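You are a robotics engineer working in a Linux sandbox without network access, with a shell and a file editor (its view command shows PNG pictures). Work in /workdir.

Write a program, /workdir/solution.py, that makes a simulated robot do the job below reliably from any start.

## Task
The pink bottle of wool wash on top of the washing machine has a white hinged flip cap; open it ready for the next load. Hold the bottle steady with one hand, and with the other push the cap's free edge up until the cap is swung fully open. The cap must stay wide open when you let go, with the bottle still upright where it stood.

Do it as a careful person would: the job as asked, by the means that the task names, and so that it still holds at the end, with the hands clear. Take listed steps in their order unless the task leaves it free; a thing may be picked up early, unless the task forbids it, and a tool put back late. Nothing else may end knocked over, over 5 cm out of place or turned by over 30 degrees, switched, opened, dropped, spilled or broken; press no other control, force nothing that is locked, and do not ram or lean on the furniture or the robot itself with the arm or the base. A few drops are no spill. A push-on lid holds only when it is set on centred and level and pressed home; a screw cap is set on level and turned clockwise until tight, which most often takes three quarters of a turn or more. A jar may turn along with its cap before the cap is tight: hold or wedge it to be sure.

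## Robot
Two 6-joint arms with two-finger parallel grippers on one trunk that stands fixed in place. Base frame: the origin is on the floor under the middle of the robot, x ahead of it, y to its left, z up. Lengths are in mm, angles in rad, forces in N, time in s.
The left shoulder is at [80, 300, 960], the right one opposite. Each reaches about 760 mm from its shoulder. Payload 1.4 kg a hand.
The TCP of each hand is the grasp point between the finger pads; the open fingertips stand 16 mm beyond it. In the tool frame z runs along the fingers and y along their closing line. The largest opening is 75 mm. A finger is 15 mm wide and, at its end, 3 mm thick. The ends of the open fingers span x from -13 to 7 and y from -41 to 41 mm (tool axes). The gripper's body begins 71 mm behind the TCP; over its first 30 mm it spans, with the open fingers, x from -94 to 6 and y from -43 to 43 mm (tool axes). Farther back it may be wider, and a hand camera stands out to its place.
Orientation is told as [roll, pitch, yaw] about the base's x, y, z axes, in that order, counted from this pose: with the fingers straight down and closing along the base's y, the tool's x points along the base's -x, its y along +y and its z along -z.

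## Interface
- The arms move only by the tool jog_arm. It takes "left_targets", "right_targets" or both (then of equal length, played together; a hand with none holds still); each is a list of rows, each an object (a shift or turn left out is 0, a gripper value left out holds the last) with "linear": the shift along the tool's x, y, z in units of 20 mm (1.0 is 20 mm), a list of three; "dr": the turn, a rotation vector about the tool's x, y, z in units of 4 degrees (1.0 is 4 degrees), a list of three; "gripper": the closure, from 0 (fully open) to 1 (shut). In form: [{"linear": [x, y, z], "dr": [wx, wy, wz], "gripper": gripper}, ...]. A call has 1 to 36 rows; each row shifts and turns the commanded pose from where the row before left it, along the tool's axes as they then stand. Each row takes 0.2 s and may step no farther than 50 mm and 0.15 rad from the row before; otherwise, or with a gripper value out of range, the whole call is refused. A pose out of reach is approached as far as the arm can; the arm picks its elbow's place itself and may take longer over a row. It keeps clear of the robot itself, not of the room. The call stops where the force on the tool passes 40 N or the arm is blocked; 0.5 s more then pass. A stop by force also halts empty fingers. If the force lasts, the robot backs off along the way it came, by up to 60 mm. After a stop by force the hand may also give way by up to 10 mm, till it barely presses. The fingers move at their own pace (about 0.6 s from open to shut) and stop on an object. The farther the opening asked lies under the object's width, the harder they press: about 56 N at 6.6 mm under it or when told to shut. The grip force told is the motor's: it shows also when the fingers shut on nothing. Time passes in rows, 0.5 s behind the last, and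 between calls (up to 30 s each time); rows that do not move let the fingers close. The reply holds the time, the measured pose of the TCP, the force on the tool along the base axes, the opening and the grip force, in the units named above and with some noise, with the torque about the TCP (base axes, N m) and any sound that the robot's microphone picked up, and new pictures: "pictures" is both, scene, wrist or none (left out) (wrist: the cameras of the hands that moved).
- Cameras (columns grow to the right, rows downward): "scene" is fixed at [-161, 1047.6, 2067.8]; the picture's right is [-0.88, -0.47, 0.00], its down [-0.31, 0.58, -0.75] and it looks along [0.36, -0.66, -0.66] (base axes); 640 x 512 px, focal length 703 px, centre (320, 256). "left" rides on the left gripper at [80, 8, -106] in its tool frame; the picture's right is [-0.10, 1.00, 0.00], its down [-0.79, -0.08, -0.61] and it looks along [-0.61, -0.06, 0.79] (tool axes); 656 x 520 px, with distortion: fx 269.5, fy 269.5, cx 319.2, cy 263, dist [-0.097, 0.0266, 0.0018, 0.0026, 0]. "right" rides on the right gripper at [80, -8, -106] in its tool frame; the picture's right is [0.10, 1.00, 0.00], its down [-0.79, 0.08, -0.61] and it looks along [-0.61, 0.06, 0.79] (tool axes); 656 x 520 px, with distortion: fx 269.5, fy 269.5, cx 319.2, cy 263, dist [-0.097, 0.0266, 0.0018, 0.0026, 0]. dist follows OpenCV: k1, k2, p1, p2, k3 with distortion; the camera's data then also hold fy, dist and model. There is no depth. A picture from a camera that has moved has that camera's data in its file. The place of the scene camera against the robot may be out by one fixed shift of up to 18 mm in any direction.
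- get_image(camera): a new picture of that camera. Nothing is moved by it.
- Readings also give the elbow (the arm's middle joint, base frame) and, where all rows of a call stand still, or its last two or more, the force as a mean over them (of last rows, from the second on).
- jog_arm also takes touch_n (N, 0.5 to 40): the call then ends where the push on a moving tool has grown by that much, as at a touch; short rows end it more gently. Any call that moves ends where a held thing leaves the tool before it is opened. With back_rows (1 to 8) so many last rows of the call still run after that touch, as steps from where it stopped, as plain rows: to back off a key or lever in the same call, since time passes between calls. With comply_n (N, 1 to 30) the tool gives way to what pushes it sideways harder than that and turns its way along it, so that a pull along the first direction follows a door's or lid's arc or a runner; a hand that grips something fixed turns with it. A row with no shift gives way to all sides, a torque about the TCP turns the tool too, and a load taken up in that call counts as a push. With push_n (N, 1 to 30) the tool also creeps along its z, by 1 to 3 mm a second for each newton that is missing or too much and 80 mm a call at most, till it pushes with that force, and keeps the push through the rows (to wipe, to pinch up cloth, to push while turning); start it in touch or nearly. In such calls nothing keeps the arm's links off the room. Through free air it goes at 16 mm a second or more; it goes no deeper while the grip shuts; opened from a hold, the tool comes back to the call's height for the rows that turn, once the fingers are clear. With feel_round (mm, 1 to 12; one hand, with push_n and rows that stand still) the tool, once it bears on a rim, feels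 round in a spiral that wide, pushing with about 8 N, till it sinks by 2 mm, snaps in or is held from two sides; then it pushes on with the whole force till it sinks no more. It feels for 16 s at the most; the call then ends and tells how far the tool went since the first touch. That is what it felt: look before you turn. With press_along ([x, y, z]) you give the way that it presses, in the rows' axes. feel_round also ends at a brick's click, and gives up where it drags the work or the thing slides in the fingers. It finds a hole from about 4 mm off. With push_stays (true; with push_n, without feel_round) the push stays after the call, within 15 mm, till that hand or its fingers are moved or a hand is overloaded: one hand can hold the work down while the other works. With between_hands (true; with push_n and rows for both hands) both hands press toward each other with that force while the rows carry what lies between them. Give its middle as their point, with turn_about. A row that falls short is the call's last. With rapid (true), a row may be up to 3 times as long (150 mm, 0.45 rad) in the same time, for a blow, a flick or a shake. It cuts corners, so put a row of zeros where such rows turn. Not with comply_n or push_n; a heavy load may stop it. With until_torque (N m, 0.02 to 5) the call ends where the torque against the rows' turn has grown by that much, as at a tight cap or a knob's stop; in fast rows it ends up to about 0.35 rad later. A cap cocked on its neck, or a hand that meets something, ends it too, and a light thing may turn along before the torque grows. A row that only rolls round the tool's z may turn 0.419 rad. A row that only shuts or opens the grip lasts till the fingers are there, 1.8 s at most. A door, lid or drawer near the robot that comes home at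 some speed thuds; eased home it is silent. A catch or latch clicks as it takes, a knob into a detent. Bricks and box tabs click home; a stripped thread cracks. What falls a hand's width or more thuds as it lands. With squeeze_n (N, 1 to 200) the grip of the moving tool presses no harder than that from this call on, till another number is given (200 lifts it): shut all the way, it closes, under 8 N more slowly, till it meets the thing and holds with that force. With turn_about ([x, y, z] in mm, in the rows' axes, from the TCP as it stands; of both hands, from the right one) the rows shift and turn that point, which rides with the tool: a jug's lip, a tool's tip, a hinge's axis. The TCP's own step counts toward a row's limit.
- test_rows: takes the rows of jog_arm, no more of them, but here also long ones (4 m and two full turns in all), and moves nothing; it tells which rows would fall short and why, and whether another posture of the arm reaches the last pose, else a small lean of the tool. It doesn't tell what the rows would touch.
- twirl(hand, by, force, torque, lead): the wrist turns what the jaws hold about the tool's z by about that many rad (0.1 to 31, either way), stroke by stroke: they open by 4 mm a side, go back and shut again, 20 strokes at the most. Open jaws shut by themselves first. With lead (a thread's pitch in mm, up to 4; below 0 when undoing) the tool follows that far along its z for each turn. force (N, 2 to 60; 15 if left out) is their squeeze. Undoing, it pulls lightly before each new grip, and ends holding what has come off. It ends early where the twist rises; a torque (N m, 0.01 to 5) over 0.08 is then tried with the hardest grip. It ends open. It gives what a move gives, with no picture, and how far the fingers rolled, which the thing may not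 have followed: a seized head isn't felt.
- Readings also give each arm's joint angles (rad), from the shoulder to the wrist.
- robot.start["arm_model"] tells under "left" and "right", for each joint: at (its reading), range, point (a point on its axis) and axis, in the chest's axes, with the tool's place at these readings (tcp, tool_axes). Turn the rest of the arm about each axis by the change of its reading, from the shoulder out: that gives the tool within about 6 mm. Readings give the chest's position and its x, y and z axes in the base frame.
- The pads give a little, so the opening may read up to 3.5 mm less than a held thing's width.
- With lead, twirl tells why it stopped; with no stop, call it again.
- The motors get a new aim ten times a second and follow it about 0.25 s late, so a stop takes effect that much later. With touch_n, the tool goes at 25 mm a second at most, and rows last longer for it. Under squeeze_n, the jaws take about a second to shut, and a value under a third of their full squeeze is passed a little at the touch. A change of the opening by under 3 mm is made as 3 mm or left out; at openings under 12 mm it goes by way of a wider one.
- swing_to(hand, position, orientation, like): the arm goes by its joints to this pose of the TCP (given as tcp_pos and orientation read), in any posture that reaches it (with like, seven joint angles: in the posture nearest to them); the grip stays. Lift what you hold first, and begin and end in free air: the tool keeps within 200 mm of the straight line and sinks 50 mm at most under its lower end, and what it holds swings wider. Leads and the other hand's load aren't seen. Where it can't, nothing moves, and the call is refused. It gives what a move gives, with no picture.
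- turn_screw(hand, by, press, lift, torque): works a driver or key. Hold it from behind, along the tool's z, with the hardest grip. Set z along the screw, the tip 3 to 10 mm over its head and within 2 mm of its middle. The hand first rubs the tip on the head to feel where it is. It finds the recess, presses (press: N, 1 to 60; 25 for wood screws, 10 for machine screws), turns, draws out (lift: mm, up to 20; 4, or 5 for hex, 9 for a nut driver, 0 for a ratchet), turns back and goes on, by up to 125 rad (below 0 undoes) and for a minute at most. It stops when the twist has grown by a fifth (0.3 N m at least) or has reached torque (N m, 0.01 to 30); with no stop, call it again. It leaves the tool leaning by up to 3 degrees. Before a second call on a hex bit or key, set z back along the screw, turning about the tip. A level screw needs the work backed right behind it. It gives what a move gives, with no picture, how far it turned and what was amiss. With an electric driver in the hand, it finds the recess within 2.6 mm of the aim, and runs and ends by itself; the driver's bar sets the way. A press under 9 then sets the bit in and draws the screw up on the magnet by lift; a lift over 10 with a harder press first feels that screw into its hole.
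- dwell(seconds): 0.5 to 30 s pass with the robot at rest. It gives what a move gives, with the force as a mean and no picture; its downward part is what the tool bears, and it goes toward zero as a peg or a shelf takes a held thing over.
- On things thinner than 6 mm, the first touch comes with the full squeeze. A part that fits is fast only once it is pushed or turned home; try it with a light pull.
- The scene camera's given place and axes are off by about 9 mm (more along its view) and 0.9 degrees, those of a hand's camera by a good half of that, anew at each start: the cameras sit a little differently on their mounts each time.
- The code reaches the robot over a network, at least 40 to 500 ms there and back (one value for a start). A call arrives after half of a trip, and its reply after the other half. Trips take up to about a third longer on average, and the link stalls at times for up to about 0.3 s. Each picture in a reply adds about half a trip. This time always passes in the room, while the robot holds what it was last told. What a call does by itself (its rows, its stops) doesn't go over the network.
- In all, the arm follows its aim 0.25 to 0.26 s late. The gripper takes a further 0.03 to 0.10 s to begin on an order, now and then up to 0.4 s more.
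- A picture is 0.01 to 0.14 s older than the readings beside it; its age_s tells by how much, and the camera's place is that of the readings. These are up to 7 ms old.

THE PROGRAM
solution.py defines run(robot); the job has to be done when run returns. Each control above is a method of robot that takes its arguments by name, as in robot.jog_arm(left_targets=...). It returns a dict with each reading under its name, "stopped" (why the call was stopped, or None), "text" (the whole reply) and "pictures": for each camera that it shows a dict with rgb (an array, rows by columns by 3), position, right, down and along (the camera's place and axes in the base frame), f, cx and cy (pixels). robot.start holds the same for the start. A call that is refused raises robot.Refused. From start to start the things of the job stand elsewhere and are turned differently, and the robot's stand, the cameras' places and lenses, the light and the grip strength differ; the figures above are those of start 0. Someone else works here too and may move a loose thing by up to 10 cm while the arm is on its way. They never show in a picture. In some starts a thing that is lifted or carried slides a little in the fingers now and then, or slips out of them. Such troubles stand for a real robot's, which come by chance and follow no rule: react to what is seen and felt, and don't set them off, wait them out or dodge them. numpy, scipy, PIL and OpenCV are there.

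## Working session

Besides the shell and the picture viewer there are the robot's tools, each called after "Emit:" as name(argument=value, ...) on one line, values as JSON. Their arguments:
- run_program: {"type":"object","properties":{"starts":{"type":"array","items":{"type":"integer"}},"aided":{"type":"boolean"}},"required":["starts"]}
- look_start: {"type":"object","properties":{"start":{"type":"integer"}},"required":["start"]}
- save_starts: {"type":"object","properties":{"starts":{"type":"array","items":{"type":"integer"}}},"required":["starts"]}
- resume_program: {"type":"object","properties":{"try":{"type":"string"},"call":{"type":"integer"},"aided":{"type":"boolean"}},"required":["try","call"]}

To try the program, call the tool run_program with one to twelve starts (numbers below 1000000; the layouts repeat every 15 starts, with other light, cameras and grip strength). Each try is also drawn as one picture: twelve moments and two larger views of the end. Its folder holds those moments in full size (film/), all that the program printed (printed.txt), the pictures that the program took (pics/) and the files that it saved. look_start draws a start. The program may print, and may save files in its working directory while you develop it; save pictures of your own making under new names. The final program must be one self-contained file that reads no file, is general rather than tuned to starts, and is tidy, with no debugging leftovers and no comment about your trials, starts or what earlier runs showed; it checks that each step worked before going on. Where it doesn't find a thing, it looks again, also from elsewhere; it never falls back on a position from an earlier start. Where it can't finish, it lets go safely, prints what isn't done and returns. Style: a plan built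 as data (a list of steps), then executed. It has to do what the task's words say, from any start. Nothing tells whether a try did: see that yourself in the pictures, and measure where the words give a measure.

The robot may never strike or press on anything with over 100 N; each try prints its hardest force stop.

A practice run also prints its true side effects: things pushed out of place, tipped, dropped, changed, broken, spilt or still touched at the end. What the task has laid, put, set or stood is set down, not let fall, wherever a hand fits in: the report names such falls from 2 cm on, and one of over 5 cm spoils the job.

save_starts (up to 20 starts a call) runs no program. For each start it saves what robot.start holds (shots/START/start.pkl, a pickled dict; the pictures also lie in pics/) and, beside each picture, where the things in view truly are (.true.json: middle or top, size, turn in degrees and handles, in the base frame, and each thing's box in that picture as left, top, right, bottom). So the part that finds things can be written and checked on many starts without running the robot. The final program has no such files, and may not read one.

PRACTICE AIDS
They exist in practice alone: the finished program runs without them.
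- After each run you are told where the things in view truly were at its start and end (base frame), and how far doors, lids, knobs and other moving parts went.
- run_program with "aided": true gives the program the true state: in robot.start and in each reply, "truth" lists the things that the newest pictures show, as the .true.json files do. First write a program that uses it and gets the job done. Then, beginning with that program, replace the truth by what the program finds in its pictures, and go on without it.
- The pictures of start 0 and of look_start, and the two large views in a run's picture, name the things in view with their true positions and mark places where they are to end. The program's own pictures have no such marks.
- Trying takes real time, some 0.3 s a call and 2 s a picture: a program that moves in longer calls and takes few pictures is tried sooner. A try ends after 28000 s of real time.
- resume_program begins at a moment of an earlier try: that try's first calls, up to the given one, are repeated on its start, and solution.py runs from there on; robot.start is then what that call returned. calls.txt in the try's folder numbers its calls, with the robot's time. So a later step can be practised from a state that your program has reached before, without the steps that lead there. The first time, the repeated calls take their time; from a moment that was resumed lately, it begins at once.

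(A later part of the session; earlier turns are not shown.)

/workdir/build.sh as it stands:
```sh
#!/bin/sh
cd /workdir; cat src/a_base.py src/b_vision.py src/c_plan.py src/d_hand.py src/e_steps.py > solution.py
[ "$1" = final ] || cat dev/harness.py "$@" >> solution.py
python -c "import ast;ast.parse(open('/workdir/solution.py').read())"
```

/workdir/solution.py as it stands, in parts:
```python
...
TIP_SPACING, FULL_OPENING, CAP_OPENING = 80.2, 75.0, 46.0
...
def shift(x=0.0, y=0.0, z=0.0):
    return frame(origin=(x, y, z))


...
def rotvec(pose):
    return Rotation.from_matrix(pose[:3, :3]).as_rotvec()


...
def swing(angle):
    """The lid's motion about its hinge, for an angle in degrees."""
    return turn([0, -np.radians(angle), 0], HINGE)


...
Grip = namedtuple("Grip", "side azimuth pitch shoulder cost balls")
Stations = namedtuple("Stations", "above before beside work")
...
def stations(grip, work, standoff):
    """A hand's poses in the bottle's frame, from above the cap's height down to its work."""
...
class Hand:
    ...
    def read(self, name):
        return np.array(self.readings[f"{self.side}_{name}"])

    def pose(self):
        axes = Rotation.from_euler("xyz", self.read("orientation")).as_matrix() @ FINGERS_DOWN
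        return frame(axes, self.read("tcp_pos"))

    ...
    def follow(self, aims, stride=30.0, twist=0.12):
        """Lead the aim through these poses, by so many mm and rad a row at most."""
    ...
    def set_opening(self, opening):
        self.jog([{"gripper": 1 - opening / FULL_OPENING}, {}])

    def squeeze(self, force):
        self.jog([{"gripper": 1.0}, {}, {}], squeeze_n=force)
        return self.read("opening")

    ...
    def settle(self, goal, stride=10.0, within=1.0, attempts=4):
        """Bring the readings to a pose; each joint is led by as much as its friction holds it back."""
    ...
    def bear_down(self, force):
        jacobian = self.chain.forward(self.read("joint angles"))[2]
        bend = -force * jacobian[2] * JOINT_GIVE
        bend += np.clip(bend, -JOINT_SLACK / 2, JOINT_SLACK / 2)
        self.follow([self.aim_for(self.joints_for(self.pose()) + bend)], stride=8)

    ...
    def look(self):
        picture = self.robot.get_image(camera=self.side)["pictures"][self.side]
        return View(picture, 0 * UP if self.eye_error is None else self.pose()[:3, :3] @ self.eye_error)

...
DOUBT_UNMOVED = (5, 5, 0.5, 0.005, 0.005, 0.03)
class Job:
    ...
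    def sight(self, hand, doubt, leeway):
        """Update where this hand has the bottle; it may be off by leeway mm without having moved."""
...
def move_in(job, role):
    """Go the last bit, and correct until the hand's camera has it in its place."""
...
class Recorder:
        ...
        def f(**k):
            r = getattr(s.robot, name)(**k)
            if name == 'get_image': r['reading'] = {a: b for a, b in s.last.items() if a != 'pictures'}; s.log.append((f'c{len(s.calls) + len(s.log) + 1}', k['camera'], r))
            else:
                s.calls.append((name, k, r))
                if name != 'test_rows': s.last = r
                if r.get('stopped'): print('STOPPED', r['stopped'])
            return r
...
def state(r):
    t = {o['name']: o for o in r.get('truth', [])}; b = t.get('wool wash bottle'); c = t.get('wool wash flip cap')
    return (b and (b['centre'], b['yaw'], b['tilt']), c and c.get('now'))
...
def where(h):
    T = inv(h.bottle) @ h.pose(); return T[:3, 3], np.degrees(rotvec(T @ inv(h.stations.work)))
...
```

Emit:
run_program(starts=[9,7], aided=true)

```text
start 9: the program ran to its end; ended at 112 s after 92 calls; force stops 0; side effects: none; picture: runs/020_start9/film.png
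truly, at the start (base frame, mm): wool wash bottle middle [585.0, -73.0, 927.0], turned -116.0 degrees; wool wash flip cap middle [585.0, -73.0, 1007.0], turned to -0.0 degrees (shut 0.0, open 130.0); detergent tablet middle [480.0, -320.0, 858.0], turned 80.0 degrees; washing machine start button middle [394.0, -345.0, 760.0], slid to -0.0 (shut 0.0, open 2.0); washing machine power button middle [394.0, -240.0, 760.0], slid to -0.0 (shut 0.0, open 2.0); tumble dryer start button middle [374.0, 295.0, 760.0], slid to -0.0 (shut 0.0, open 2.0); detergent tablet middle [560.0, -310.0, 858.0], turned 105.0 degrees; tumble dryer power button middle [374.0, 400.0, 760.0], slid to -0.0 (shut 0.0, open 2.0); washing machine program dial middle [386.0, -85.0, 776.0], turned to 0.0 degrees (shut 0.0, open 315.0); laundry token middle [670.0, -320.0, 852.0], turned 120.0 degrees; tumble dryer program dial middle [366.0, 555.0, 776.0], turned to 0.0 degrees (shut 0.0, open 315.0); washing machine soap drawer middle [477.0, 96.0, 770.0], slid to 0.0 (shut 0.0, open 200.0); token tin lid middle [798.0, -300.0, 888.0], turned to -0.0 degrees (shut 0.0, open 100.0); token tin middle [800.0, -300.0, 867.0], turned -95.0 degrees; laundry basket middle [630.0, 550.0, 985.0], turned -90.0 degrees
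truly, at the end (base frame, mm): wool wash bottle middle [573.0, -66.0, 927.0], turned -115.0 degrees; wool wash flip cap middle [599.0, -78.0, 1015.0], turned to 130.0 degrees (shut 0.0, open 130.0); detergent tablet middle [480.0, -320.0, 858.0], turned 80.0 degrees; tumble dryer start button middle [374.0, 295.0, 760.0], slid to -0.0 (shut 0.0, open 2.0); washing machine power button middle [394.0, -240.0, 760.0], slid to -0.0 (shut 0.0, open 2.0); washing machine start button middle [394.0, -345.0, 760.0], slid to -0.0 (shut 0.0, open 2.0); washing machine program dial middle [386.0, -85.0, 776.0], turned to 0.0 degrees (shut 0.0, open 315.0); detergent tablet middle [560.0, -310.0, 858.0], turned 105.0 degrees; washing machine soap drawer middle [477.0, 96.0, 770.0], slid to 0.0 (shut 0.0, open 200.0); laundry token middle [670.0, -320.0, 852.0], turned 120.0 degrees
truly, parts that move: wool wash flip cap turns from 0 (shut) to 130 (open) degrees: -0 at the start, -0 to 130 on the way, 130 at the end; washing machine start button slides from 0 (shut) to 2 (open) mm: -0 at the start, -0 to -0 on the way, -0 at the end; washing machine power button slides from 0 (shut) to 2 (open) mm: -0 at the start, -0 to -0 on the way, -0 at the end; tumble dryer start button slides from 0 (shut) to 2 (open) mm: -0 at the start, -0 to -0 on the way, -0 at the end; tumble dryer power button slides from 0 (shut) to 2 (open) mm: -0 at the start, -0 to -0 on the way, -0 at the end; washing machine program dial turns from 0 (shut) to 315 (open) degrees: 0 at the start, 0 to 0 on the way, 0 at the end; tumble dryer program dial turns from 0 (shut) to 315 (open) degrees: 0 at the start, 0 to 0 on the way, 0 at the end; washing machine soap drawer slides from 0 (shut) to 200 (open)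 mm: 0 at the start, 0 to 0 on the way, 0 at the end

start 7: the program crashed; ended at 77 s after 73 calls; force stops 0; side effects: wool wash is still touched; picture: runs/020_start7/film.png
truly, at the start (base frame, mm): wool wash bottle middle [491.0, -84.0, 927.0], turned -180.0 degrees; wool wash flip cap middle [491.0, -84.0, 1007.0], turned to -0.0 degrees (shut 0.0, open 130.0); detergent tablet middle [430.0, -270.0, 858.0], turned 80.0 degrees; detergent tablet middle [510.0, -260.0, 858.0], turned 105.0 degrees; tumble dryer start button middle [324.0, 345.0, 760.0], slid to -0.0 (shut 0.0, open 2.0); washing machine start button middle [344.0, -295.0, 760.0], slid to -0.0 (shut 0.0, open 2.0); washing machine power button middle [344.0, -190.0, 760.0], slid to -0.0 (shut 0.0, open 2.0); tumble dryer power button middle [324.0, 450.0, 760.0], slid to -0.0 (shut 0.0, open 2.0); washing machine soap drawer middle [427.0, 146.0, 770.0], slid to 0.0 (shut 0.0, open 200.0); laundry token middle [620.0, -270.0, 852.0], turned 120.0 degrees; washing machine program dial middle [336.0, -35.0, 776.0], turned to 0.0 degrees (shut 0.0, open 315.0); tumble dryer program dial middle [316.0, 605.0, 776.0], turned to 0.0 degrees (shut 0.0, open 315.0); token tin lid middle [748.0, -250.0, 888.0], turned to -0.0 degrees (shut 0.0, open 100.0); token tin middle [750.0, -250.0, 867.0], turned -95.0 degrees; laundry basket middle [580.0, 600.0, 985.0], turned -90.0 degrees
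truly, at the end (base frame, mm): wool wash bottle middle [491.0, -74.0, 929.0], turned -175.0 degrees; wool wash flip cap middle [491.0, -98.0, 1007.0], turned to 6.6 degrees (shut 0.0, open 130.0); detergent tablet middle [510.0, -260.0, 858.0], turned 105.0 degrees; detergent tablet middle [430.0, -270.0, 858.0], turned 80.0 degrees; washing machine program dial middle [336.0, -35.0, 776.0], turned to 0.0 degrees (shut 0.0, open 315.0); laundry token middle [620.0, -270.0, 852.0], turned 120.0 degrees; washing machine power button middle [344.0, -190.0, 760.0], slid to -0.0 (shut 0.0, open 2.0); washing machine soap drawer middle [427.0, 146.0, 770.0], slid to 0.0 (shut 0.0, open 200.0); token tin lid middle [748.0, -250.0, 888.0], turned to -0.0 degrees (shut 0.0, open 100.0); token tin middle [750.0, -250.0, 867.0], turned -95.0 degrees; washing machine start button middle [344.0, -295.0, 760.0], slid to -0.0 (shut 0.0, open 2.0); wool dryer ball middle [820.0, 95.0, 882.0], turned 90.0 degrees; wool dryer ball middle [820.0, 180.0, 882.0], turned 90.0 degrees
truly, parts that move: wool wash flip cap turns from 0 (shut) to 130 (open) degrees: -0 at the start, -0 to 21.6 on the way, 6.6 at the end; tumble dryer start button slides from 0 (shut) to 2 (open) mm: -0 at the start, -0 to -0 on the way, -0 at the end; washing machine start button slides from 0 (shut) to 2 (open) mm: -0 at the start, -0 to -0 on the way, -0 at the end; washing machine power button slides from 0 (shut) to 2 (open) mm: -0 at the start, -0 to -0 on the way, -0 at the end; tumble dryer power button slides from 0 (shut) to 2 (open) mm: -0 at the start, -0 to -0 on the way, -0 at the end; washing machine soap drawer slides from 0 (shut) to 200 (open) mm: 0 at the start, 0 to 0 on the way, 0 at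 the end; washing machine program dial turns from 0 (shut) to 315 (open) degrees: 0 at the start, 0 to 0 on the way, 0 at the end; tumble dryer program dial turns from 0 (shut) to 315 (open) degrees: 0 at the start, 0 to 0 on the way, 0 at the end
Traceback (most recent call last):
  File "solution.py", line 857, in run
    try: _run(rec)
         ~~~~^^^^^
  File "solution.py", line 834, in run
    step(job, *arguments)
    ~~~~^^^^^^^^^^^^^^^^^
  File "solution.py", line 886, in g
    try: return f(job, *a)
                ~^^^^^^^^^
  File "solution.py", line 790, in push_wide_open
    opener.settle(opener.bottle @ pose, 8, within=3, attempts=2)
    ~~~~~~~~~~~~~^^^^^^^^^^^^^^^^^^^^^^^^^^^^^^^^^^^^^^^^^^^^^^^
  File "solution.py", line 869, in g
    r = f(s, *a, **k); after(s, r, before, *a); return r
  File "solution.py", line 617, in settle
    wanted = self.joints_for(goal)
  File "solution.py", line 609, in joints_for
    raise Trouble(f"a place is out of the {self.side} arm's reach")
<run_path>.Trouble: a place is out of the right arm's reach
```

```bash
cd /workdir; cat > dev/tr.sh <<'E'
#!/bin/sh
# compact trace
sed -e 's/\.0,/,/g' -e 's/\.0\]/]/g' -e 's/  */ /g' -e 's/\[ /[/g' -e 's/ \]/]/g' runs/$1/trace.txt | awk -v from="${2:-choose}" '$0 ~ from {on=1} on {k=$0; sub(/^ look [0-9]+ [a-z]+ c[0-9]+ /,"",k); if ($1=="look") { if (k==last) next; last=k } print}'
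E
chmod +x dev/tr.sh; dev/tr.sh 020_start9; echo; dev/tr.sh 020_start7
```

```text
choose which hand holds and which opens call 12
 [587.1 -65.2] 155 [('left', 310, 7), ('right', 100, 5)]
bring the holding hand beside the bottle call 13
 look 6 left c15 ([585, -73, 927], -116, 0) -0.0
 sight 6 left above d [2.8 4.3 2.4] [0.5 -0.2 -0.1] like 0.94 off work [110.4 -52.7 113.4] tilt [1.7 -0.2]
 settle left t27 [1.8 -1. -1.7] [0.1 0.2 -0.]
 sight 7 left before d [-1.8 2.3 1.] [0.6 -0.2 -0.5] like 0.96 off work [62.1 -45.1 32.4] tilt [2.1 0.3]
 settle left t30 [-0.7 0.3 1.4] [0. 0.1 -0.3]
 sight 8 left beside d [-2.2 1.3 0.9] [-0.8 -1.1 -0.3] like 0.95 off work [29.6 -31.3 8.4] tilt [2.8 -0.8]
bring the opening hand beside the cap call 20
 sight 9 right above d [1.4 -2.4 1.4] [0.3 -0.3 0.4] like 0.94 off work [31.1 79.3 55.5] tilt [0. -2.5]
 settle right t36 [0.7 0.3 -2.8] [-0.1 0.4 0.1]
 sight 10 right before d [-0.1 7.2 -0.1] [0.2 -0.6 0.8] like 0.97 off work [9.6 54.8 17.2] tilt [0.6 -2.6]
 settle right t38 [0.8 0.3 -1.8] [-0.2 0.2 -0.]
 sight 11 right beside d [1.2 2.3 -1.3] [1. -0.2 0.1] like 0.97 off work [-4. 30.3 5.6] tilt [1.2 -1.8]
put the holding hand round the bottle call 27
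 settle left t44 [0.5 0.6 0.1] [-0.2 -0. -0.1]
 sight 12 left work d [1.1 3.9 1.8] [0. 0.1 -0.1] like 0.96 off work [-0.5 -3.4 -1.7] tilt [2.7 -0.7]
 settle left t48 [0.4 0.6 0.3] [0.1 -0.2 -0.2]
 sight 13 left work d [0.5 -0.2 0.2] [0.1 0. -0.1] like 0.97 off work [-0. 0.8 0.1] tilt [2.7 -0.6]
 holder moved [-28.5 35.2 -6.4] [0.9 0.9 -2.2] 75.0
hold the bottle steady call 37
 squeeze left 50.2 34.4
 look 14 right c40 ([584, -74, 927], -116, 0) -0.0
 sight 14 right beside d [0.3 1.3 -0.2] [-0.2 0.2 0.4] like 0.97 off work [-4.2 28.9 6.] tilt [1. -1.8]
 holder moved [-0.2 0.6 -1.7] [0.1 0. 0.1] 50.2
push the cap's free edge up call 40
 settle right t56 [-0.3 0.8 -1.3] [0.1 0.2 -0.2]
 settle right t60 [-0.1 0.8 -2.] [-0.1 0.5 -0.1]
 sight 15 right work d [-0. 0.3 -0.3] [0.5 -0. 0.2] like 0.98 off work [-0. 0.7 -1.8] tilt [1.3 -1.4]
 squeeze right 31.2 35.1
 holder moved [3.2 2.1 1.] [1.1 -0.9 -1.1] 50.0
push the cap fully open call 50
 settle right t71 [-1.1 1.2 -1.9] [0. 0.2 -0.3]
 look 16 right c53 ([578, -72, 928], -115, 6) 31.8
 settle right t73 [0.9 -0.4 0.7] [0. -0. 0.3]
 settle right t75 [-0.7 -0.5 1.7] [-0.2 -0.5 0.]
 look 18 right c58 ([578, -72, 928], -115, 6) 53.1
 settle right t78 [1. -0.6 -0.3] [0.1 0.4 0.1]
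 look 19 right c61 ([578, -72, 928], -115, 6) 67.2
 settle right t80 [-1.4 -0.5 1.2] [-0.2 -0.6 0.2]
 look 20 right c64 ([578, -72, 928], -115, 6) 83.4
 settle right t81 [1.3 0. -0.7] [0. 0.5 0.1]
 look 21 right c66 ([578, -72, 928], -115, 6) 91.5
 settle right t83 [0.4 0.2 -0.6] [-0. 0.3 0.4]
 look 22 right c68 ([578, -72, 928], -115, 6) 108.2
 settle right t84 [-0.8 0.3 1.1] [-0. -0.2 -0.]
 look 23 right c70 ([578, -72, 928], -115, 6) 130.0
 settle right t86 [-0.9 0.3 -2.4] [-0. 0.3 -0.3]
 settle right t88 [0.5 -0.9 -2.3] [-0.2 0.2 0.]
 settle right t91 [-1.2 1.1 -0.7] [-0.3 0. 0.1]
 sight 27 right beside d [4.8 -2.3 2.4] [-0.6 -4.6 1.3] like 0.98 off work [-5.1 34.8 16.8] tilt [5.1 -4.]
 holder moved [-0.3 0.2 0.1] [0. 0.1 0.1] 49.8
take the opening hand away call 77
 settle right t93 [0.2 0.8 0.2] [-0.1 -0.1 0.3]
 holder moved [0. 0. 0.] [-0. 0. 0.1] 49.8
let go of the bottle call 79
 holder moved [0.1 -0.2 2.2] [-0. 0.3 -0.2] 74.9
take the holding hand away call 81
 settle left t98 [-0.3 1.2 -3.2] [0.2 0.3 -0.1]
 look 29 left c83 ([572, -65, 927], -115, 1) 130.0
 settle left t100 [0.7 -0.9 0.1] [0.1 0.1 -0.]
 look 30 left c85 ([573, -66, 927], -115, 0) 130.0
 settle left t102 [0.4 0. 1.5] [0.3 -0.1 -0.1]
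take the opening hand away call 88
 settle right t108 [-1.2 0.3 -2.3] [0.1 0.3 -0.4]

choose which hand holds and which opens call 12
 [490.9 -73.8] 89 [('left', 350, 7), ('right', 110, 65)]
bring the holding hand beside the bottle call 13
 look 6 left c15 ([491, -84, 927], -180, 0) -0.0
 sight 6 left above d [-2.1 -4. 5.6] [-1. 0.4 0.5] like 0.95 off work [91.4 48.5 114.7] tilt [-1.2 -2.5]
 settle left t25 [0.7 -0.7 0.5] [0.1 -0. 0.5]
 sight 7 left before d [-3. 0.1 0.4] [-0.3 0.9 -1.1] like 0.92 off work [74.2 13.6 36.3] tilt [-1.5 -1.6]
 settle left t27 [-0.9 1.9 -0.7] [-0. -0. 0.1]
 sight 8 left beside d [-5. 0.6 0.6] [-0.3 -0.2 3.5] like 0.96 off work [45.1 -6.5 7.6] tilt [-1.8 -1.8]
bring the opening hand beside the cap call 19
 sight 9 right above d [-1.1 2.4 2.7] [-1.1 -0.8 0.4] like 0.95 off work [-27.2 84.7 49.2] tilt [1.6 -3.1]
 settle right t32 [-1.3 1.6 -1.3] [-0.3 0. 0.2]
 sight 10 right before d [-1.7 -2.6 -0.6] [0.3 1. -1.2] like 0.94 off work [-18.9 44.2 36.8] tilt [1.9 -2.1]
 settle right t33 [-0.3 0.9 -0.6] [0.1 -0.1 -0.5]
 sight 11 right beside d [-0.4 0.5 -0.5] [-0.2 0.4 -0.7] like 0.94 off work [-5.3 12.7 32.9] tilt [1.7 -1.7]
put the holding hand round the bottle call 25
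 settle left t37 [-0.2 -0. -0.5] [0.1 0.4 -0.]
 sight 12 left work d [-2.7 2.5 2.8] [0.2 0.3 1.2] like 0.94 off work [2.5 -2.9 -3.3] tilt [-1.7 -1.5]
 settle left t40 [-0.4 0.5 0.3] [-0.1 -0.2 -0.2]
 sight 13 left work d [0.3 -1.1 -0.3] [0.1 0. 0.2] like 0.94 off work [-0.7 1.5 0.6] tilt [-1.6 -1.4]
 holder moved [-48.1 11. -4.9] [0.3 2.8 1.3] 75.1
hold the bottle steady call 33
 squeeze left 58.0 34.7
 look 14 right c36 ([490, -84, 927], -179, 0) -0.0
 sight 14 right beside d [-0.1 0.8 0.2] [-0.1 -0. 0.5] like 0.93 off work [-4.9 11.8 32.9] tilt [1.6 -1.7]
 holder moved [-0.1 -1.2 -1.3] [0.2 -0.2 0.5] 58.0
push the cap's free edge up call 36
 settle right t47 [1.5 0.1 -3.8] [0. 0.2 0.1]
 settle right t50 [0.1 -0. 0.4] [-0.3 -0. 0.]
 sight 15 right work d [-0.1 1.3 2.2] [-0.2 -0. 0.5] like 0.94 off work [0.3 -1.4 -1.7] tilt [1.4 -1.7]
 settle right t54 [0.5 0.2 -2.3] [-0.4 0.4 0.4]
 sight 16 right work d [0.3 0.2 -0.3] [-0. -0. -1.4] like 0.93 off work [0.1 -0. -2.] tilt [1.4 -1.7]
 squeeze right 31.3 36.1
 holder moved [1.4 -1.1 0.3] [1.3 -0.4 0.6] 58.0
push the cap fully open call 50
 settle right t63 [0.5 0.1 0.6] [-0.2 0.2 0.2]
 look 17 right c52 ([491, -74, 929], -175, 17) 6.6
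 settle right t65 [-0.4 0.2 -2.7] [-0.2 0.5 -0.1]
 settle right t66 [0.8 -0.2 0.4] [0. -0. -0.2]
 settle right t68 [0.2 -1.2 1.5] [0.6 -0.2 -0.1]
 settle right t70 [-0.8 1.7 2.4] [0.2 -0.2 -0.]
 settle right t72 [0.7 -0.4 0.3] [-0.1 -0. 0.3]
 settle right t74 [-0.3 -0. 2.8] [0.1 -0.1 0.1]
 settle right t76 [-0.2 0.8 1.1] [0. -0.2 -0.1]
 settle right t77 [-1.6 0.5 -0.7] [-0.1 -0.3 -0.3]
 TROUBLE a place is out of the right arm's reach
 holder moved [-0.8 1.2 -0.3] [-0.5 0.3 -0.6] 58.0
```

View /workdir/runs/020_start7/film.png

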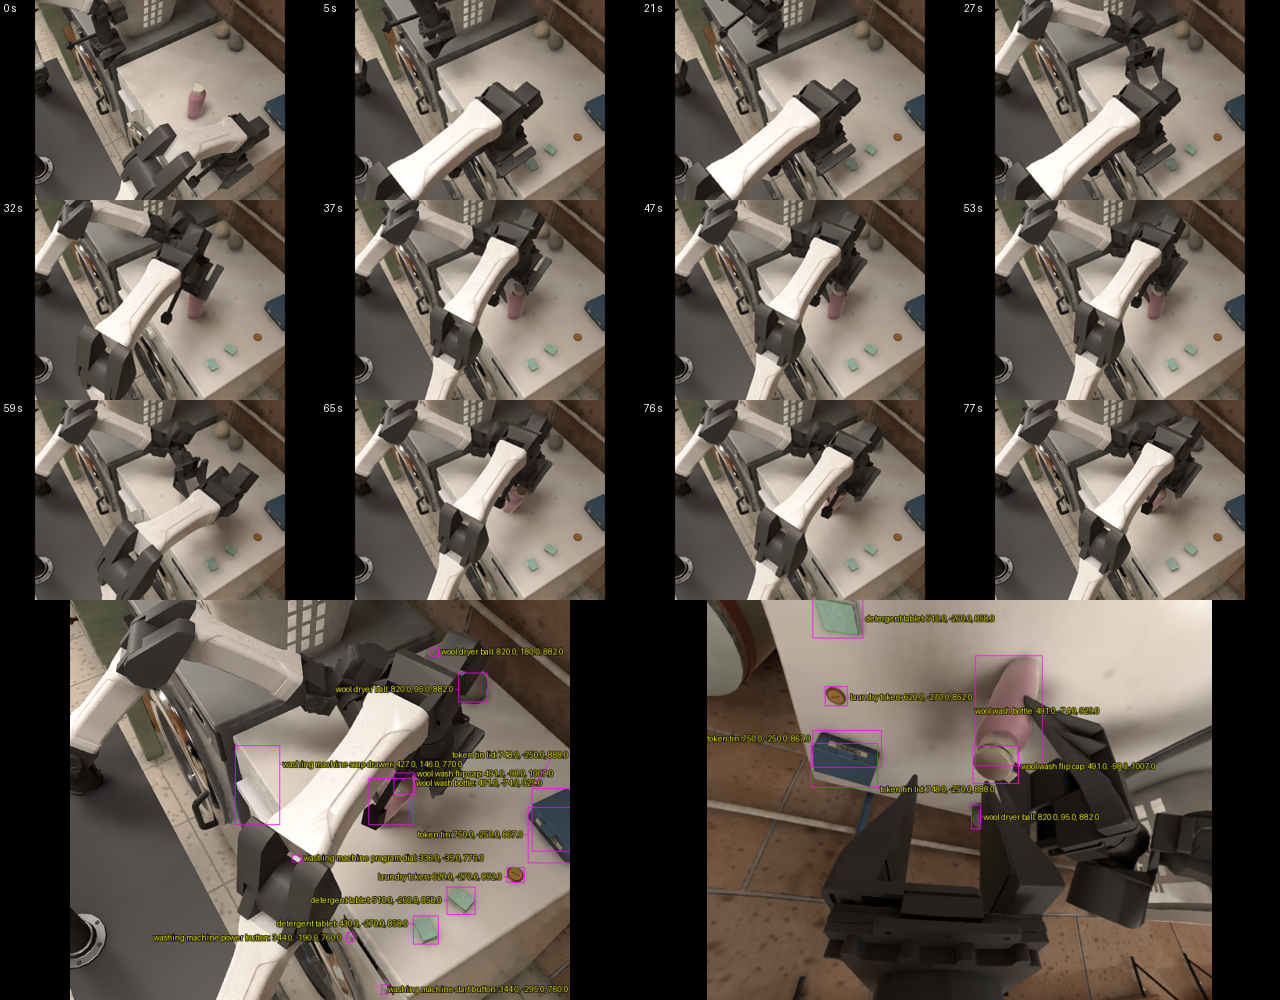

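```bash
cd /workdir; cat > dev/mkstate2.py <<'E'
# usage: mkstate2.py RUN STEP -> dev/st.py with restore(robot); prints the call number to resume from
import sys,pickle,base64,zlib,runpy,os,numpy as np
run=os.path.abspath('runs/'+sys.argv[1]); K=int(sys.argv[2]); os.chdir('/tmp')
G=runpy.run_path(run+'/solution.py')
calls=pickle.load(open(run+'/calls.pkl','rb')); log=pickle.load(open(run+'/log.pkl','rb'))
class Replay:
    start=pickle.load(open(run+'/start.pkl','rb')); Refused=KeyError
    def get_image(s,**k): return log.pop(0)[2]
    def __getattr__(s,n): return lambda **k: calls.pop(0)[2]
rec=G['Recorder'](Replay()); job=G['Job'](rec)
for n,f,*a in G['PLAN'][:K]: f(job,*a)
S={'job':{k:v for k,v in vars(job).items() if k not in('hands','roles')},'roles':{r:h.side for r,h in job.roles.items()},
   'readings':{k:v for k,v in job.hands['left'].readings.items() if k not in('pictures','text','truth')}}
for s,h in job.hands.items(): S[s]={k:(tuple(v) if isinstance(v,tuple) else v) for k,v in vars(h).items() if k not in('robot','chain','readings')}
open('/workdir/dev/st.py','w').write(f'''
import base64, zlib
def restore(robot):
    S = pickle.loads(zlib.decompress(base64.b64decode({base64.b64encode(zlib.compress(pickle.dumps(S)))!r})))
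    robot.start = S['readings']; job = Job(robot); vars(job).update(S['job']); job.roles = {{r: job.hands[s] for r, s in S['roles'].items()}}
    for s, h in job.hands.items():
        vars(h).update(S[s]); h.grip = Grip(*h.grip); h.stations = Stations(*h.stations)
    return job
''')
print('resume at call',len(rec.log)+len(rec.calls),'next step:',G['PLAN'][K][0])
E
python dev/mkstate2.py 020_start7 7
cat > dev/e14.py <<'E'
def _run(robot):
    job = restore(robot); H, O = job.roles['holder'], job.roles['opener']
    print('grip', H.squeeze(SQ), H.read('gripper_force'), H.read('ft_force')); h0 = H.pose()
    H.bear_down(DOWN); print('bear', (H.pose() - h0)[:3, 3] @ H.bottle[:3, :3], np.degrees(rotvec(H.pose() @ inv(h0))) @ H.bottle[:3, :3], H.read('ft_force') @ H.bottle[:3, :3], H.read('wrist_torque') @ H.bottle[:3, :3] * 100); h0 = H.pose()
    job.sight(O, DOUBT_UNMOVED, 15)
    O.set_opening(CAP_OPENING); O.settle(O.bottle @ O.stations.work @ shift(z=-24), within=2, attempts=2); move_in(job, 'opener')
    print('pinch', O.squeeze(PSQ), where(O)[0] - O.stations.work[:3, 3])
    start, B = O.pose(), O.bottle; A = B[:3, :3]
    for a in (0, 4, 8, 12, 16, 20, 28, 42):
        O.follow([B @ swing(a) @ inv(B) @ start], twist=0.05); O.look()
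        print(a, 'roll %.1f' % (np.degrees(rotvec(O.pose() @ inv(start))) @ A)[1], 'lag', (O.aim - O.pose())[:3, 3] @ A, 'F', O.read('ft_force') @ A, 'T %.2f' % (O.read('wrist_torque') @ A)[1], 'H', (H.pose() - h0)[:3, 3] @ A, 'F', H.read('ft_force') @ A, 'T %.2f' % (H.read('wrist_torque') @ A)[1], *state(robot.log[-1][2]))
SQ, DOWN, PSQ = 200, 14, 40
E
./build.sh dev/st.py dev/e14.py
```

```text
resume at call 33 next step: hold the bottle steady
```

Emit:
resume_program(try="020_start7", call=33, aided=true)

```text
start 7: the program ran to its end; ended at 64 s after 28 calls; force stops 0; side effects: wool wash is still touched; wool wash cap is still touched; picture: runs/021_start7/film.png
truly, at the start (base frame, mm): wool wash bottle middle [491.0, -84.0, 927.0], turned -180.0 degrees; wool wash flip cap middle [491.0, -84.0, 1007.0], turned to -0.0 degrees (shut 0.0, open 130.0); detergent tablet middle [430.0, -270.0, 858.0], turned 80.0 degrees; detergent tablet middle [510.0, -260.0, 858.0], turned 105.0 degrees; tumble dryer start button middle [324.0, 345.0, 760.0], slid to -0.0 (shut 0.0, open 2.0); washing machine start button middle [344.0, -295.0, 760.0], slid to -0.0 (shut 0.0, open 2.0); washing machine power button middle [344.0, -190.0, 760.0], slid to -0.0 (shut 0.0, open 2.0); tumble dryer power button middle [324.0, 450.0, 760.0], slid to -0.0 (shut 0.0, open 2.0); washing machine soap drawer middle [427.0, 146.0, 770.0], slid to 0.0 (shut 0.0, open 200.0); laundry token middle [620.0, -270.0, 852.0], turned 120.0 degrees; washing machine program dial middle [336.0, -35.0, 776.0], turned to 0.0 degrees (shut 0.0, open 315.0); tumble dryer program dial middle [316.0, 605.0, 776.0], turned to 0.0 degrees (shut 0.0, open 315.0);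 token tin lid middle [748.0, -250.0, 888.0], turned to -0.0 degrees (shut 0.0, open 100.0); token tin middle [750.0, -250.0, 867.0], turned -95.0 degrees; laundry basket middle [580.0, 600.0, 985.0], turned -90.0 degrees
truly, at the end (base frame, mm): wool wash bottle middle [491.0, -84.0, 927.0], turned -179.0 degrees; wool wash flip cap middle [491.0, -91.0, 1018.0], turned to 46.7 degrees (shut 0.0, open 130.0); detergent tablet middle [510.0, -260.0, 858.0], turned 105.0 degrees; detergent tablet middle [430.0, -270.0, 858.0], turned 80.0 degrees; laundry token middle [620.0, -270.0, 852.0], turned 120.0 degrees; washing machine power button middle [344.0, -190.0, 760.0], slid to -0.0 (shut 0.0, open 2.0); washing machine soap drawer middle [427.0, 146.0, 770.0], slid to 0.0 (shut 0.0, open 200.0); token tin lid middle [748.0, -250.0, 888.0], turned to -0.0 degrees (shut 0.0, open 100.0); token tin middle [750.0, -250.0, 867.0], turned -95.0 degrees; washing machine start button middle [344.0, -295.0, 760.0], slid to -0.0 (shut 0.0, open 2.0); wool dryer ball middle [820.0, 95.0, 882.0], turned 90.0 degrees; wool dryer ball middle [820.0, 180.0, 882.0], turned 90.0 degrees
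truly, parts that move: wool wash flip cap turns from 0 (shut) to 130 (open) degrees: -0 at the start, -0 to 46.7 on the way, 46.7 at the end; tumble dryer start button slides from 0 (shut) to 2 (open) mm: -0 at the start, -0 to -0 on the way, -0 at the end; washing machine start button slides from 0 (shut) to 2 (open) mm: -0 at the start, -0 to -0 on the way, -0 at the end; washing machine power button slides from 0 (shut) to 2 (open) mm: -0 at the start, -0 to -0 on the way, -0 at the end; tumble dryer power button slides from 0 (shut) to 2 (open) mm: -0 at the start, -0 to -0 on the way, -0 at the end; washing machine soap drawer slides from 0 (shut) to 200 (open) mm: 0 at the start, 0 to 0 on the way, 0 at the end; washing machine program dial turns from 0 (shut) to 315 (open) degrees: 0 at the start, 0 to 0 on the way, 0 at the end; tumble dryer program dial turns from 0 (shut) to 315 (open) degrees: 0 at the start, 0 to 0 on the way, 0 at the end
grip 58.0 57.8 [-5.7  1.4 -0.3]
bear [-0.2 -0.6 -4.2] [0.4 0.  0.1] [ 1.  -0.8 14.6] [21.7 -8.6  8.3]
pinch 31.3 [ 0.3 -1.7  0.7]
0 roll -0.1 lag [ 0.6  0.3 -0.1] F [-0.6  2.6 -0.7] T 0.03 H [-0.2  0.3 -0.2] F [ 2.2  2.4 13.4] T 0.09 ([491.0, -84.0, 927.0], -180.0, 0) 0.0
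4 roll -2.1 lag [0.7 0.6 0.7] F [ 2.4  0.9 -0.6] T 0.53 H [-0.2  0.2 -0.2] F [ 0.7  2.5 14.2] T -0.11 ([491.0, -84.0, 927.0], -179.0, 0) 0.2
8 roll -5.7 lag [2.  0.6 1.1] F [ 4.7 -5.7  4.7] T 0.47 H [-0.5 -0.1  0.5] F [ 0.7  0.1 14.8] T -0.00 ([491.0, -85.0, 927.0], -179.0, 1) 1.5
12 roll -10.3 lag [2.4 0.5 0.6] F [ 2.4 -4.9  3.7] T 0.13 H [-0.6 -0.1  0.4] F [ 1.1  1.  14.2] T 0.14 ([491.0, -85.0, 927.0], -179.0, 1) 6.1
16 roll -14.5 lag [2.2 0.5 0.3] F [ 2.3 -3.6  4.5] T 0.30 H [-0.6 -0.   0.4] F [ 0.8 -0.4 12.7] T 0.14 ([491.0, -85.0, 927.0], -179.0, 1) 10.2
20 roll -18.2 lag [ 2.3  0.5 -0. ] F [ 1.9 -3.6  4.1] T 0.33 H [-0.6 -0.1  0.4] F [ 0.9  0.5 13.2] T 0.09 ([491.0, -85.0, 927.0], -179.0, 1) 14.5
28 roll -27.2 lag [ 1.7 -0.2 -4.5] F [ 0.9 -2.7  5.6] T 0.20 H [-0.3 -0.   0.2] F [ 0.8  0.7 13.2] T 0.29 ([491.0, -85.0, 927.0], -179.0, 0) 30.9
42 roll -41.7 lag [ 1.9 -0.7 -5.3] F [-0.6 -2.8  4.1] T 0.12 H [-0.   0.3  0.1] F [ 1.1  2.6 13.3] T 0.07 ([491.0, -84.0, 927.0], -179.0, 0) 46.7
```

```bash
cd /workdir; sed -i 's/^SQ, DOWN, PSQ = .*/SQ, DOWN, PSQ = 40, 14, 40/' dev/e14.py; ./build.sh dev/st.py dev/e14.py
```

```text
(no output)
```

Emit:
resume_program(try="020_start7", call=33, aided=true)

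```text
start 7: the program ran to its end; ended at 67 s after 30 calls; force stops 0; side effects: wool wash is still touched; wool wash cap is still touched; picture: runs/022_start7/film.png
truly, at the start (base frame, mm): wool wash bottle middle [491.0, -84.0, 927.0], turned -180.0 degrees; wool wash flip cap middle [491.0, -84.0, 1007.0], turned to -0.0 degrees (shut 0.0, open 130.0); detergent tablet middle [430.0, -270.0, 858.0], turned 80.0 degrees; detergent tablet middle [510.0, -260.0, 858.0], turned 105.0 degrees; tumble dryer start button middle [324.0, 345.0, 760.0], slid to -0.0 (shut 0.0, open 2.0); washing machine start button middle [344.0, -295.0, 760.0], slid to -0.0 (shut 0.0, open 2.0); washing machine power button middle [344.0, -190.0, 760.0], slid to -0.0 (shut 0.0, open 2.0); tumble dryer power button middle [324.0, 450.0, 760.0], slid to -0.0 (shut 0.0, open 2.0); washing machine soap drawer middle [427.0, 146.0, 770.0], slid to 0.0 (shut 0.0, open 200.0); laundry token middle [620.0, -270.0, 852.0], turned 120.0 degrees; washing machine program dial middle [336.0, -35.0, 776.0], turned to 0.0 degrees (shut 0.0, open 315.0); tumble dryer program dial middle [316.0, 605.0, 776.0], turned to 0.0 degrees (shut 0.0, open 315.0); token tin lid middle [748.0, -250.0, 888.0], turned to -0.0 degrees (shut 0.0, open 100.0); token tin middle [750.0, -250.0, 867.0], turned -95.0 degrees; laundry basket middle [580.0, 600.0, 985.0], turned -90.0 degrees
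truly, at the end (base frame, mm): wool wash bottle middle [491.0, -84.0, 927.0], turned -179.0 degrees; wool wash flip cap middle [491.0, -91.0, 1018.0], turned to 48.6 degrees (shut 0.0, open 130.0); detergent tablet middle [510.0, -260.0, 858.0], turned 105.0 degrees; detergent tablet middle [430.0, -270.0, 858.0], turned 80.0 degrees; laundry token middle [620.0, -270.0, 852.0], turned 120.0 degrees; washing machine power button middle [344.0, -190.0, 760.0], slid to -0.0 (shut 0.0, open 2.0); washing machine soap drawer middle [427.0, 146.0, 770.0], slid to 0.0 (shut 0.0, open 200.0); token tin lid middle [748.0, -250.0, 888.0], turned to -0.0 degrees (shut 0.0, open 100.0); token tin middle [750.0, -250.0, 867.0], turned -95.0 degrees; washing machine start button middle [344.0, -295.0, 760.0], slid to -0.0 (shut 0.0, open 2.0); wool dryer ball middle [820.0, 95.0, 882.0], turned 90.0 degrees; wool dryer ball middle [820.0, 180.0, 882.0], turned 90.0 degrees
truly, parts that move: wool wash flip cap turns from 0 (shut) to 130 (open) degrees: -0 at the start, -0 to 48.6 on the way, 48.6 at the end; tumble dryer start button slides from 0 (shut) to 2 (open) mm: -0 at the start, -0 to -0 on the way, -0 at the end; washing machine start button slides from 0 (shut) to 2 (open) mm: -0 at the start, -0 to -0 on the way, -0 at the end; washing machine power button slides from 0 (shut) to 2 (open) mm: -0 at the start, -0 to -0 on the way, -0 at the end; tumble dryer power button slides from 0 (shut) to 2 (open) mm: -0 at the start, -0 to -0 on the way, -0 at the end; washing machine soap drawer slides from 0 (shut) to 200 (open) mm: 0 at the start, 0 to 0 on the way, 0 at the end; washing machine program dial turns from 0 (shut) to 315 (open) degrees: 0 at the start, 0 to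 0 on the way, 0 at the end; tumble dryer program dial turns from 0 (shut) to 315 (open) degrees: 0 at the start, 0 to 0 on the way, 0 at the end
grip 58.0 34.9 [-1.9  1.5  0.1]
bear [-0.5  0.1 -4.3] [ 0.6 -0.   0.4] [ 2.3  3.1 12.8] [27.4  6.4 -1.5]
pinch 31.3 [ 0.1 -0.5 -0.6]
0 roll 0.1 lag [-0.5 -0.2  0.1] F [ 1.7 -2.2  0.4] T 0.01 H [ 0.3 -0.3 -0. ] F [ 1.4  4.3 13.6] T 0.14 ([491.0, -84.0, 927.0], -179.0, 0) 0.0
4 roll -2.3 lag [-0.1  0.   1.1] F [ 6.1 -7.   5.6] T 0.45 H [ 0.1 -0.4  0.1] F [ 2.   3.6 13.3] T 0.12 ([491.0, -84.0, 927.0], -179.0, 0) 0.2
8 roll -5.2 lag [ 2.4 -0.4  1.6] F [ 4.1 -5.3  1.8] T 0.37 H [-0.8 -1.2  0.7] F [ 1.9  3.1 14.4] T 0.15 ([490.0, -86.0, 927.0], -179.0, 1) 0.5
12 roll -9.9 lag [ 3.6 -0.5  1. ] F [ 3.7 -7.1  6.6] T 0.26 H [-1.2 -1.2  0.7] F [ 0.8  2.9 13.7] T 0.23 ([490.0, -86.0, 927.0], -179.0, 2) 5.0
16 roll -14.4 lag [ 3.  -0.2  0.9] F [ 2.4 -4.3  4. ] T 0.36 H [-1.  -1.2  0.7] F [ 1.4  3.2 13.1] T 0.12 ([490.0, -86.0, 927.0], -179.0, 2) 9.5
20 roll -18.2 lag [ 3.4 -0.3  0.5] F [0.6 1.3 2.5] T 0.32 H [-1.  -1.2  0.7] F [ 2.1  4.2 13.3] T 0.19 ([490.0, -86.0, 927.0], -179.0, 2) 13.5
28 roll -27.1 lag [ 2.  -0.6 -4.1] F [ 0.6 -1.9  2.3] T 0.15 H [-0.1 -0.8  0.1] F [ 1.6  3.6 13.6] T 0.10 ([491.0, -85.0, 927.0], -179.0, 1) 31.6
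42 roll -41.8 lag [ 1.1 -1.7 -5. ] F [-0.9 -3.7  3.5] T 0.18 H [ 0.4 -0.4 -0.1] F [ 1.5  3.  13.6] T -0.01 ([491.0, -84.0, 927.0], -179.0, 0) 48.6
```

```bash
cd /workdir; sed -i 's/^SQ, DOWN, PSQ = .*/SQ, DOWN, PSQ = 40, 6, 20/' dev/e14.py; ./build.sh dev/st.py dev/e14.py
```

```text
(no output)
```

Emit:
resume_program(try="020_start7", call=33, aided=true)

```text
start 7: the program ran to its end; ended at 70 s after 37 calls; force stops 0; side effects: wool wash is still touched; wool wash cap is still touched; picture: runs/023_start7/film.png
truly, at the start (base frame, mm): wool wash bottle middle [491.0, -84.0, 927.0], turned -180.0 degrees; wool wash flip cap middle [491.0, -84.0, 1007.0], turned to -0.0 degrees (shut 0.0, open 130.0); detergent tablet middle [430.0, -270.0, 858.0], turned 80.0 degrees; detergent tablet middle [510.0, -260.0, 858.0], turned 105.0 degrees; tumble dryer start button middle [324.0, 345.0, 760.0], slid to -0.0 (shut 0.0, open 2.0); washing machine start button middle [344.0, -295.0, 760.0], slid to -0.0 (shut 0.0, open 2.0); washing machine power button middle [344.0, -190.0, 760.0], slid to -0.0 (shut 0.0, open 2.0); tumble dryer power button middle [324.0, 450.0, 760.0], slid to -0.0 (shut 0.0, open 2.0); washing machine soap drawer middle [427.0, 146.0, 770.0], slid to 0.0 (shut 0.0, open 200.0); laundry token middle [620.0, -270.0, 852.0], turned 120.0 degrees; washing machine program dial middle [336.0, -35.0, 776.0], turned to 0.0 degrees (shut 0.0, open 315.0); tumble dryer program dial middle [316.0, 605.0, 776.0], turned to 0.0 degrees (shut 0.0, open 315.0); token tin lid middle [748.0, -250.0, 888.0], turned to -0.0 degrees (shut 0.0, open 100.0); token tin middle [750.0, -250.0, 867.0], turned -95.0 degrees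; laundry basket middle [580.0, 600.0, 985.0], turned -90.0 degrees
truly, at the end (base frame, mm): wool wash bottle middle [491.0, -83.0, 927.0], turned -179.0 degrees; wool wash flip cap middle [492.0, -91.0, 1019.0], turned to 51.2 degrees (shut 0.0, open 130.0); detergent tablet middle [510.0, -260.0, 858.0], turned 105.0 degrees; detergent tablet middle [430.0, -270.0, 858.0], turned 80.0 degrees; laundry token middle [620.0, -270.0, 852.0], turned 120.0 degrees; washing machine power button middle [344.0, -190.0, 760.0], slid to -0.0 (shut 0.0, open 2.0); washing machine soap drawer middle [427.0, 146.0, 770.0], slid to 0.0 (shut 0.0, open 200.0); token tin lid middle [748.0, -250.0, 888.0], turned to -0.0 degrees (shut 0.0, open 100.0); token tin middle [750.0, -250.0, 867.0], turned -95.0 degrees; washing machine start button middle [344.0, -295.0, 760.0], slid to -0.0 (shut 0.0, open 2.0); wool dryer ball middle [820.0, 95.0, 882.0], turned 90.0 degrees; wool dryer ball middle [820.0, 180.0, 882.0], turned 90.0 degrees
truly, parts that move: wool wash flip cap turns from 0 (shut) to 130 (open) degrees: -0 at the start, -0 to 51.2 on the way, 51.2 at the end; tumble dryer start button slides from 0 (shut) to 2 (open) mm: -0 at the start, -0 to -0 on the way, -0 at the end; washing machine start button slides from 0 (shut) to 2 (open) mm: -0 at the start, -0 to -0 on the way, -0 at the end; washing machine power button slides from 0 (shut) to 2 (open) mm: -0 at the start, -0 to -0 on the way, -0 at the end; tumble dryer power button slides from 0 (shut) to 2 (open) mm: -0 at the start, -0 to -0 on the way, -0 at the end; washing machine soap drawer slides from 0 (shut) to 200 (open) mm: 0 at the start, 0 to 0 on the way, 0 at the end; washing machine program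 dial turns from 0 (shut) to 315 (open) degrees: 0 at the start, 0 to 0 on the way, 0 at the end; tumble dryer program dial turns from 0 (shut) to 315 (open) degrees: 0 at the start, 0 to 0 on the way, 0 at the end
grip 58.0 34.9 [-1.9  1.5  0.1]
bear [-0.1 -0.4 -1.8] [ 0.2 -0.3  0.2] [-0.3 -1.4  5.9] [13.9 -0.7 -3.3]
pinch 31.6 [-0.   1.1 -2.4]
0 roll 0.0 lag [-0.1 -0.   0.1] F [ 5.1 -9.7  7.3] T 0.06 H [ 0.1  0.1 -0.1] F [ 0.6 -0.9  7.3] T 0.15 ([491.0, -84.0, 927.0], -179.0, 0) 0.0
4 roll -2.5 lag [0.7 0.5 1.5] F [ 1.6 -0.5  1. ] T 0.26 H [-0.   0.1 -0.1] F [0.3 0.1 7.1] T -0.01 ([491.0, -84.0, 927.0], -179.0, 0) 0.2
8 roll -5.9 lag [1.3 0.5 2.4] F [ 3.8 -5.4  4.1] T 0.40 H [-0.3 -0.1  0.1] F [0.3 0.6 8.3] T -0.20 ([491.0, -85.0, 927.0], -179.0, 0) 0.3
12 roll -10.5 lag [2.4 0.2 1.5] F [ 4.3 -8.3  4.1] T 0.21 H [-0.5 -0.2  0.1] F [0.9 3.3 7. ] T 0.20 ([490.0, -85.0, 927.0], -179.0, 1) 5.8
16 roll -14.8 lag [2.3 0.  1. ] F [ 1.9 -5.4  3.7] T 0.29 H [-0.3 -0.3  0.1] F [0.8 1.5 8. ] T 0.03 ([490.0, -85.0, 927.0], -179.0, 1) 10.0
20 roll -18.9 lag [2.5 0.2 0.6] F [ 2.  -3.8  3.8] T 0.26 H [-0.4 -0.3  0.1] F [-0.1  2.2  6.8] T 0.11 ([490.0, -85.0, 927.0], -179.0, 1) 14.6
28 roll -26.8 lag [ 3.  -0.2 -1.9] F [ 1.2 -3.3  3.6] T 0.28 H [-0.3 -0.3  0.1] F [0.1 1.7 5.6] T 0.24 ([490.0, -85.0, 927.0], -179.0, 1) 27.6
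42 roll -41.8 lag [ 2.  -0.6 -5.8] F [-0.5 -2.9  5.1] T 0.16 H [ 0.5 -0.3 -0.1] F [0.8 0.5 7.2] T 0.04 ([491.0, -83.0, 927.0], -179.0, 0) 51.2
```

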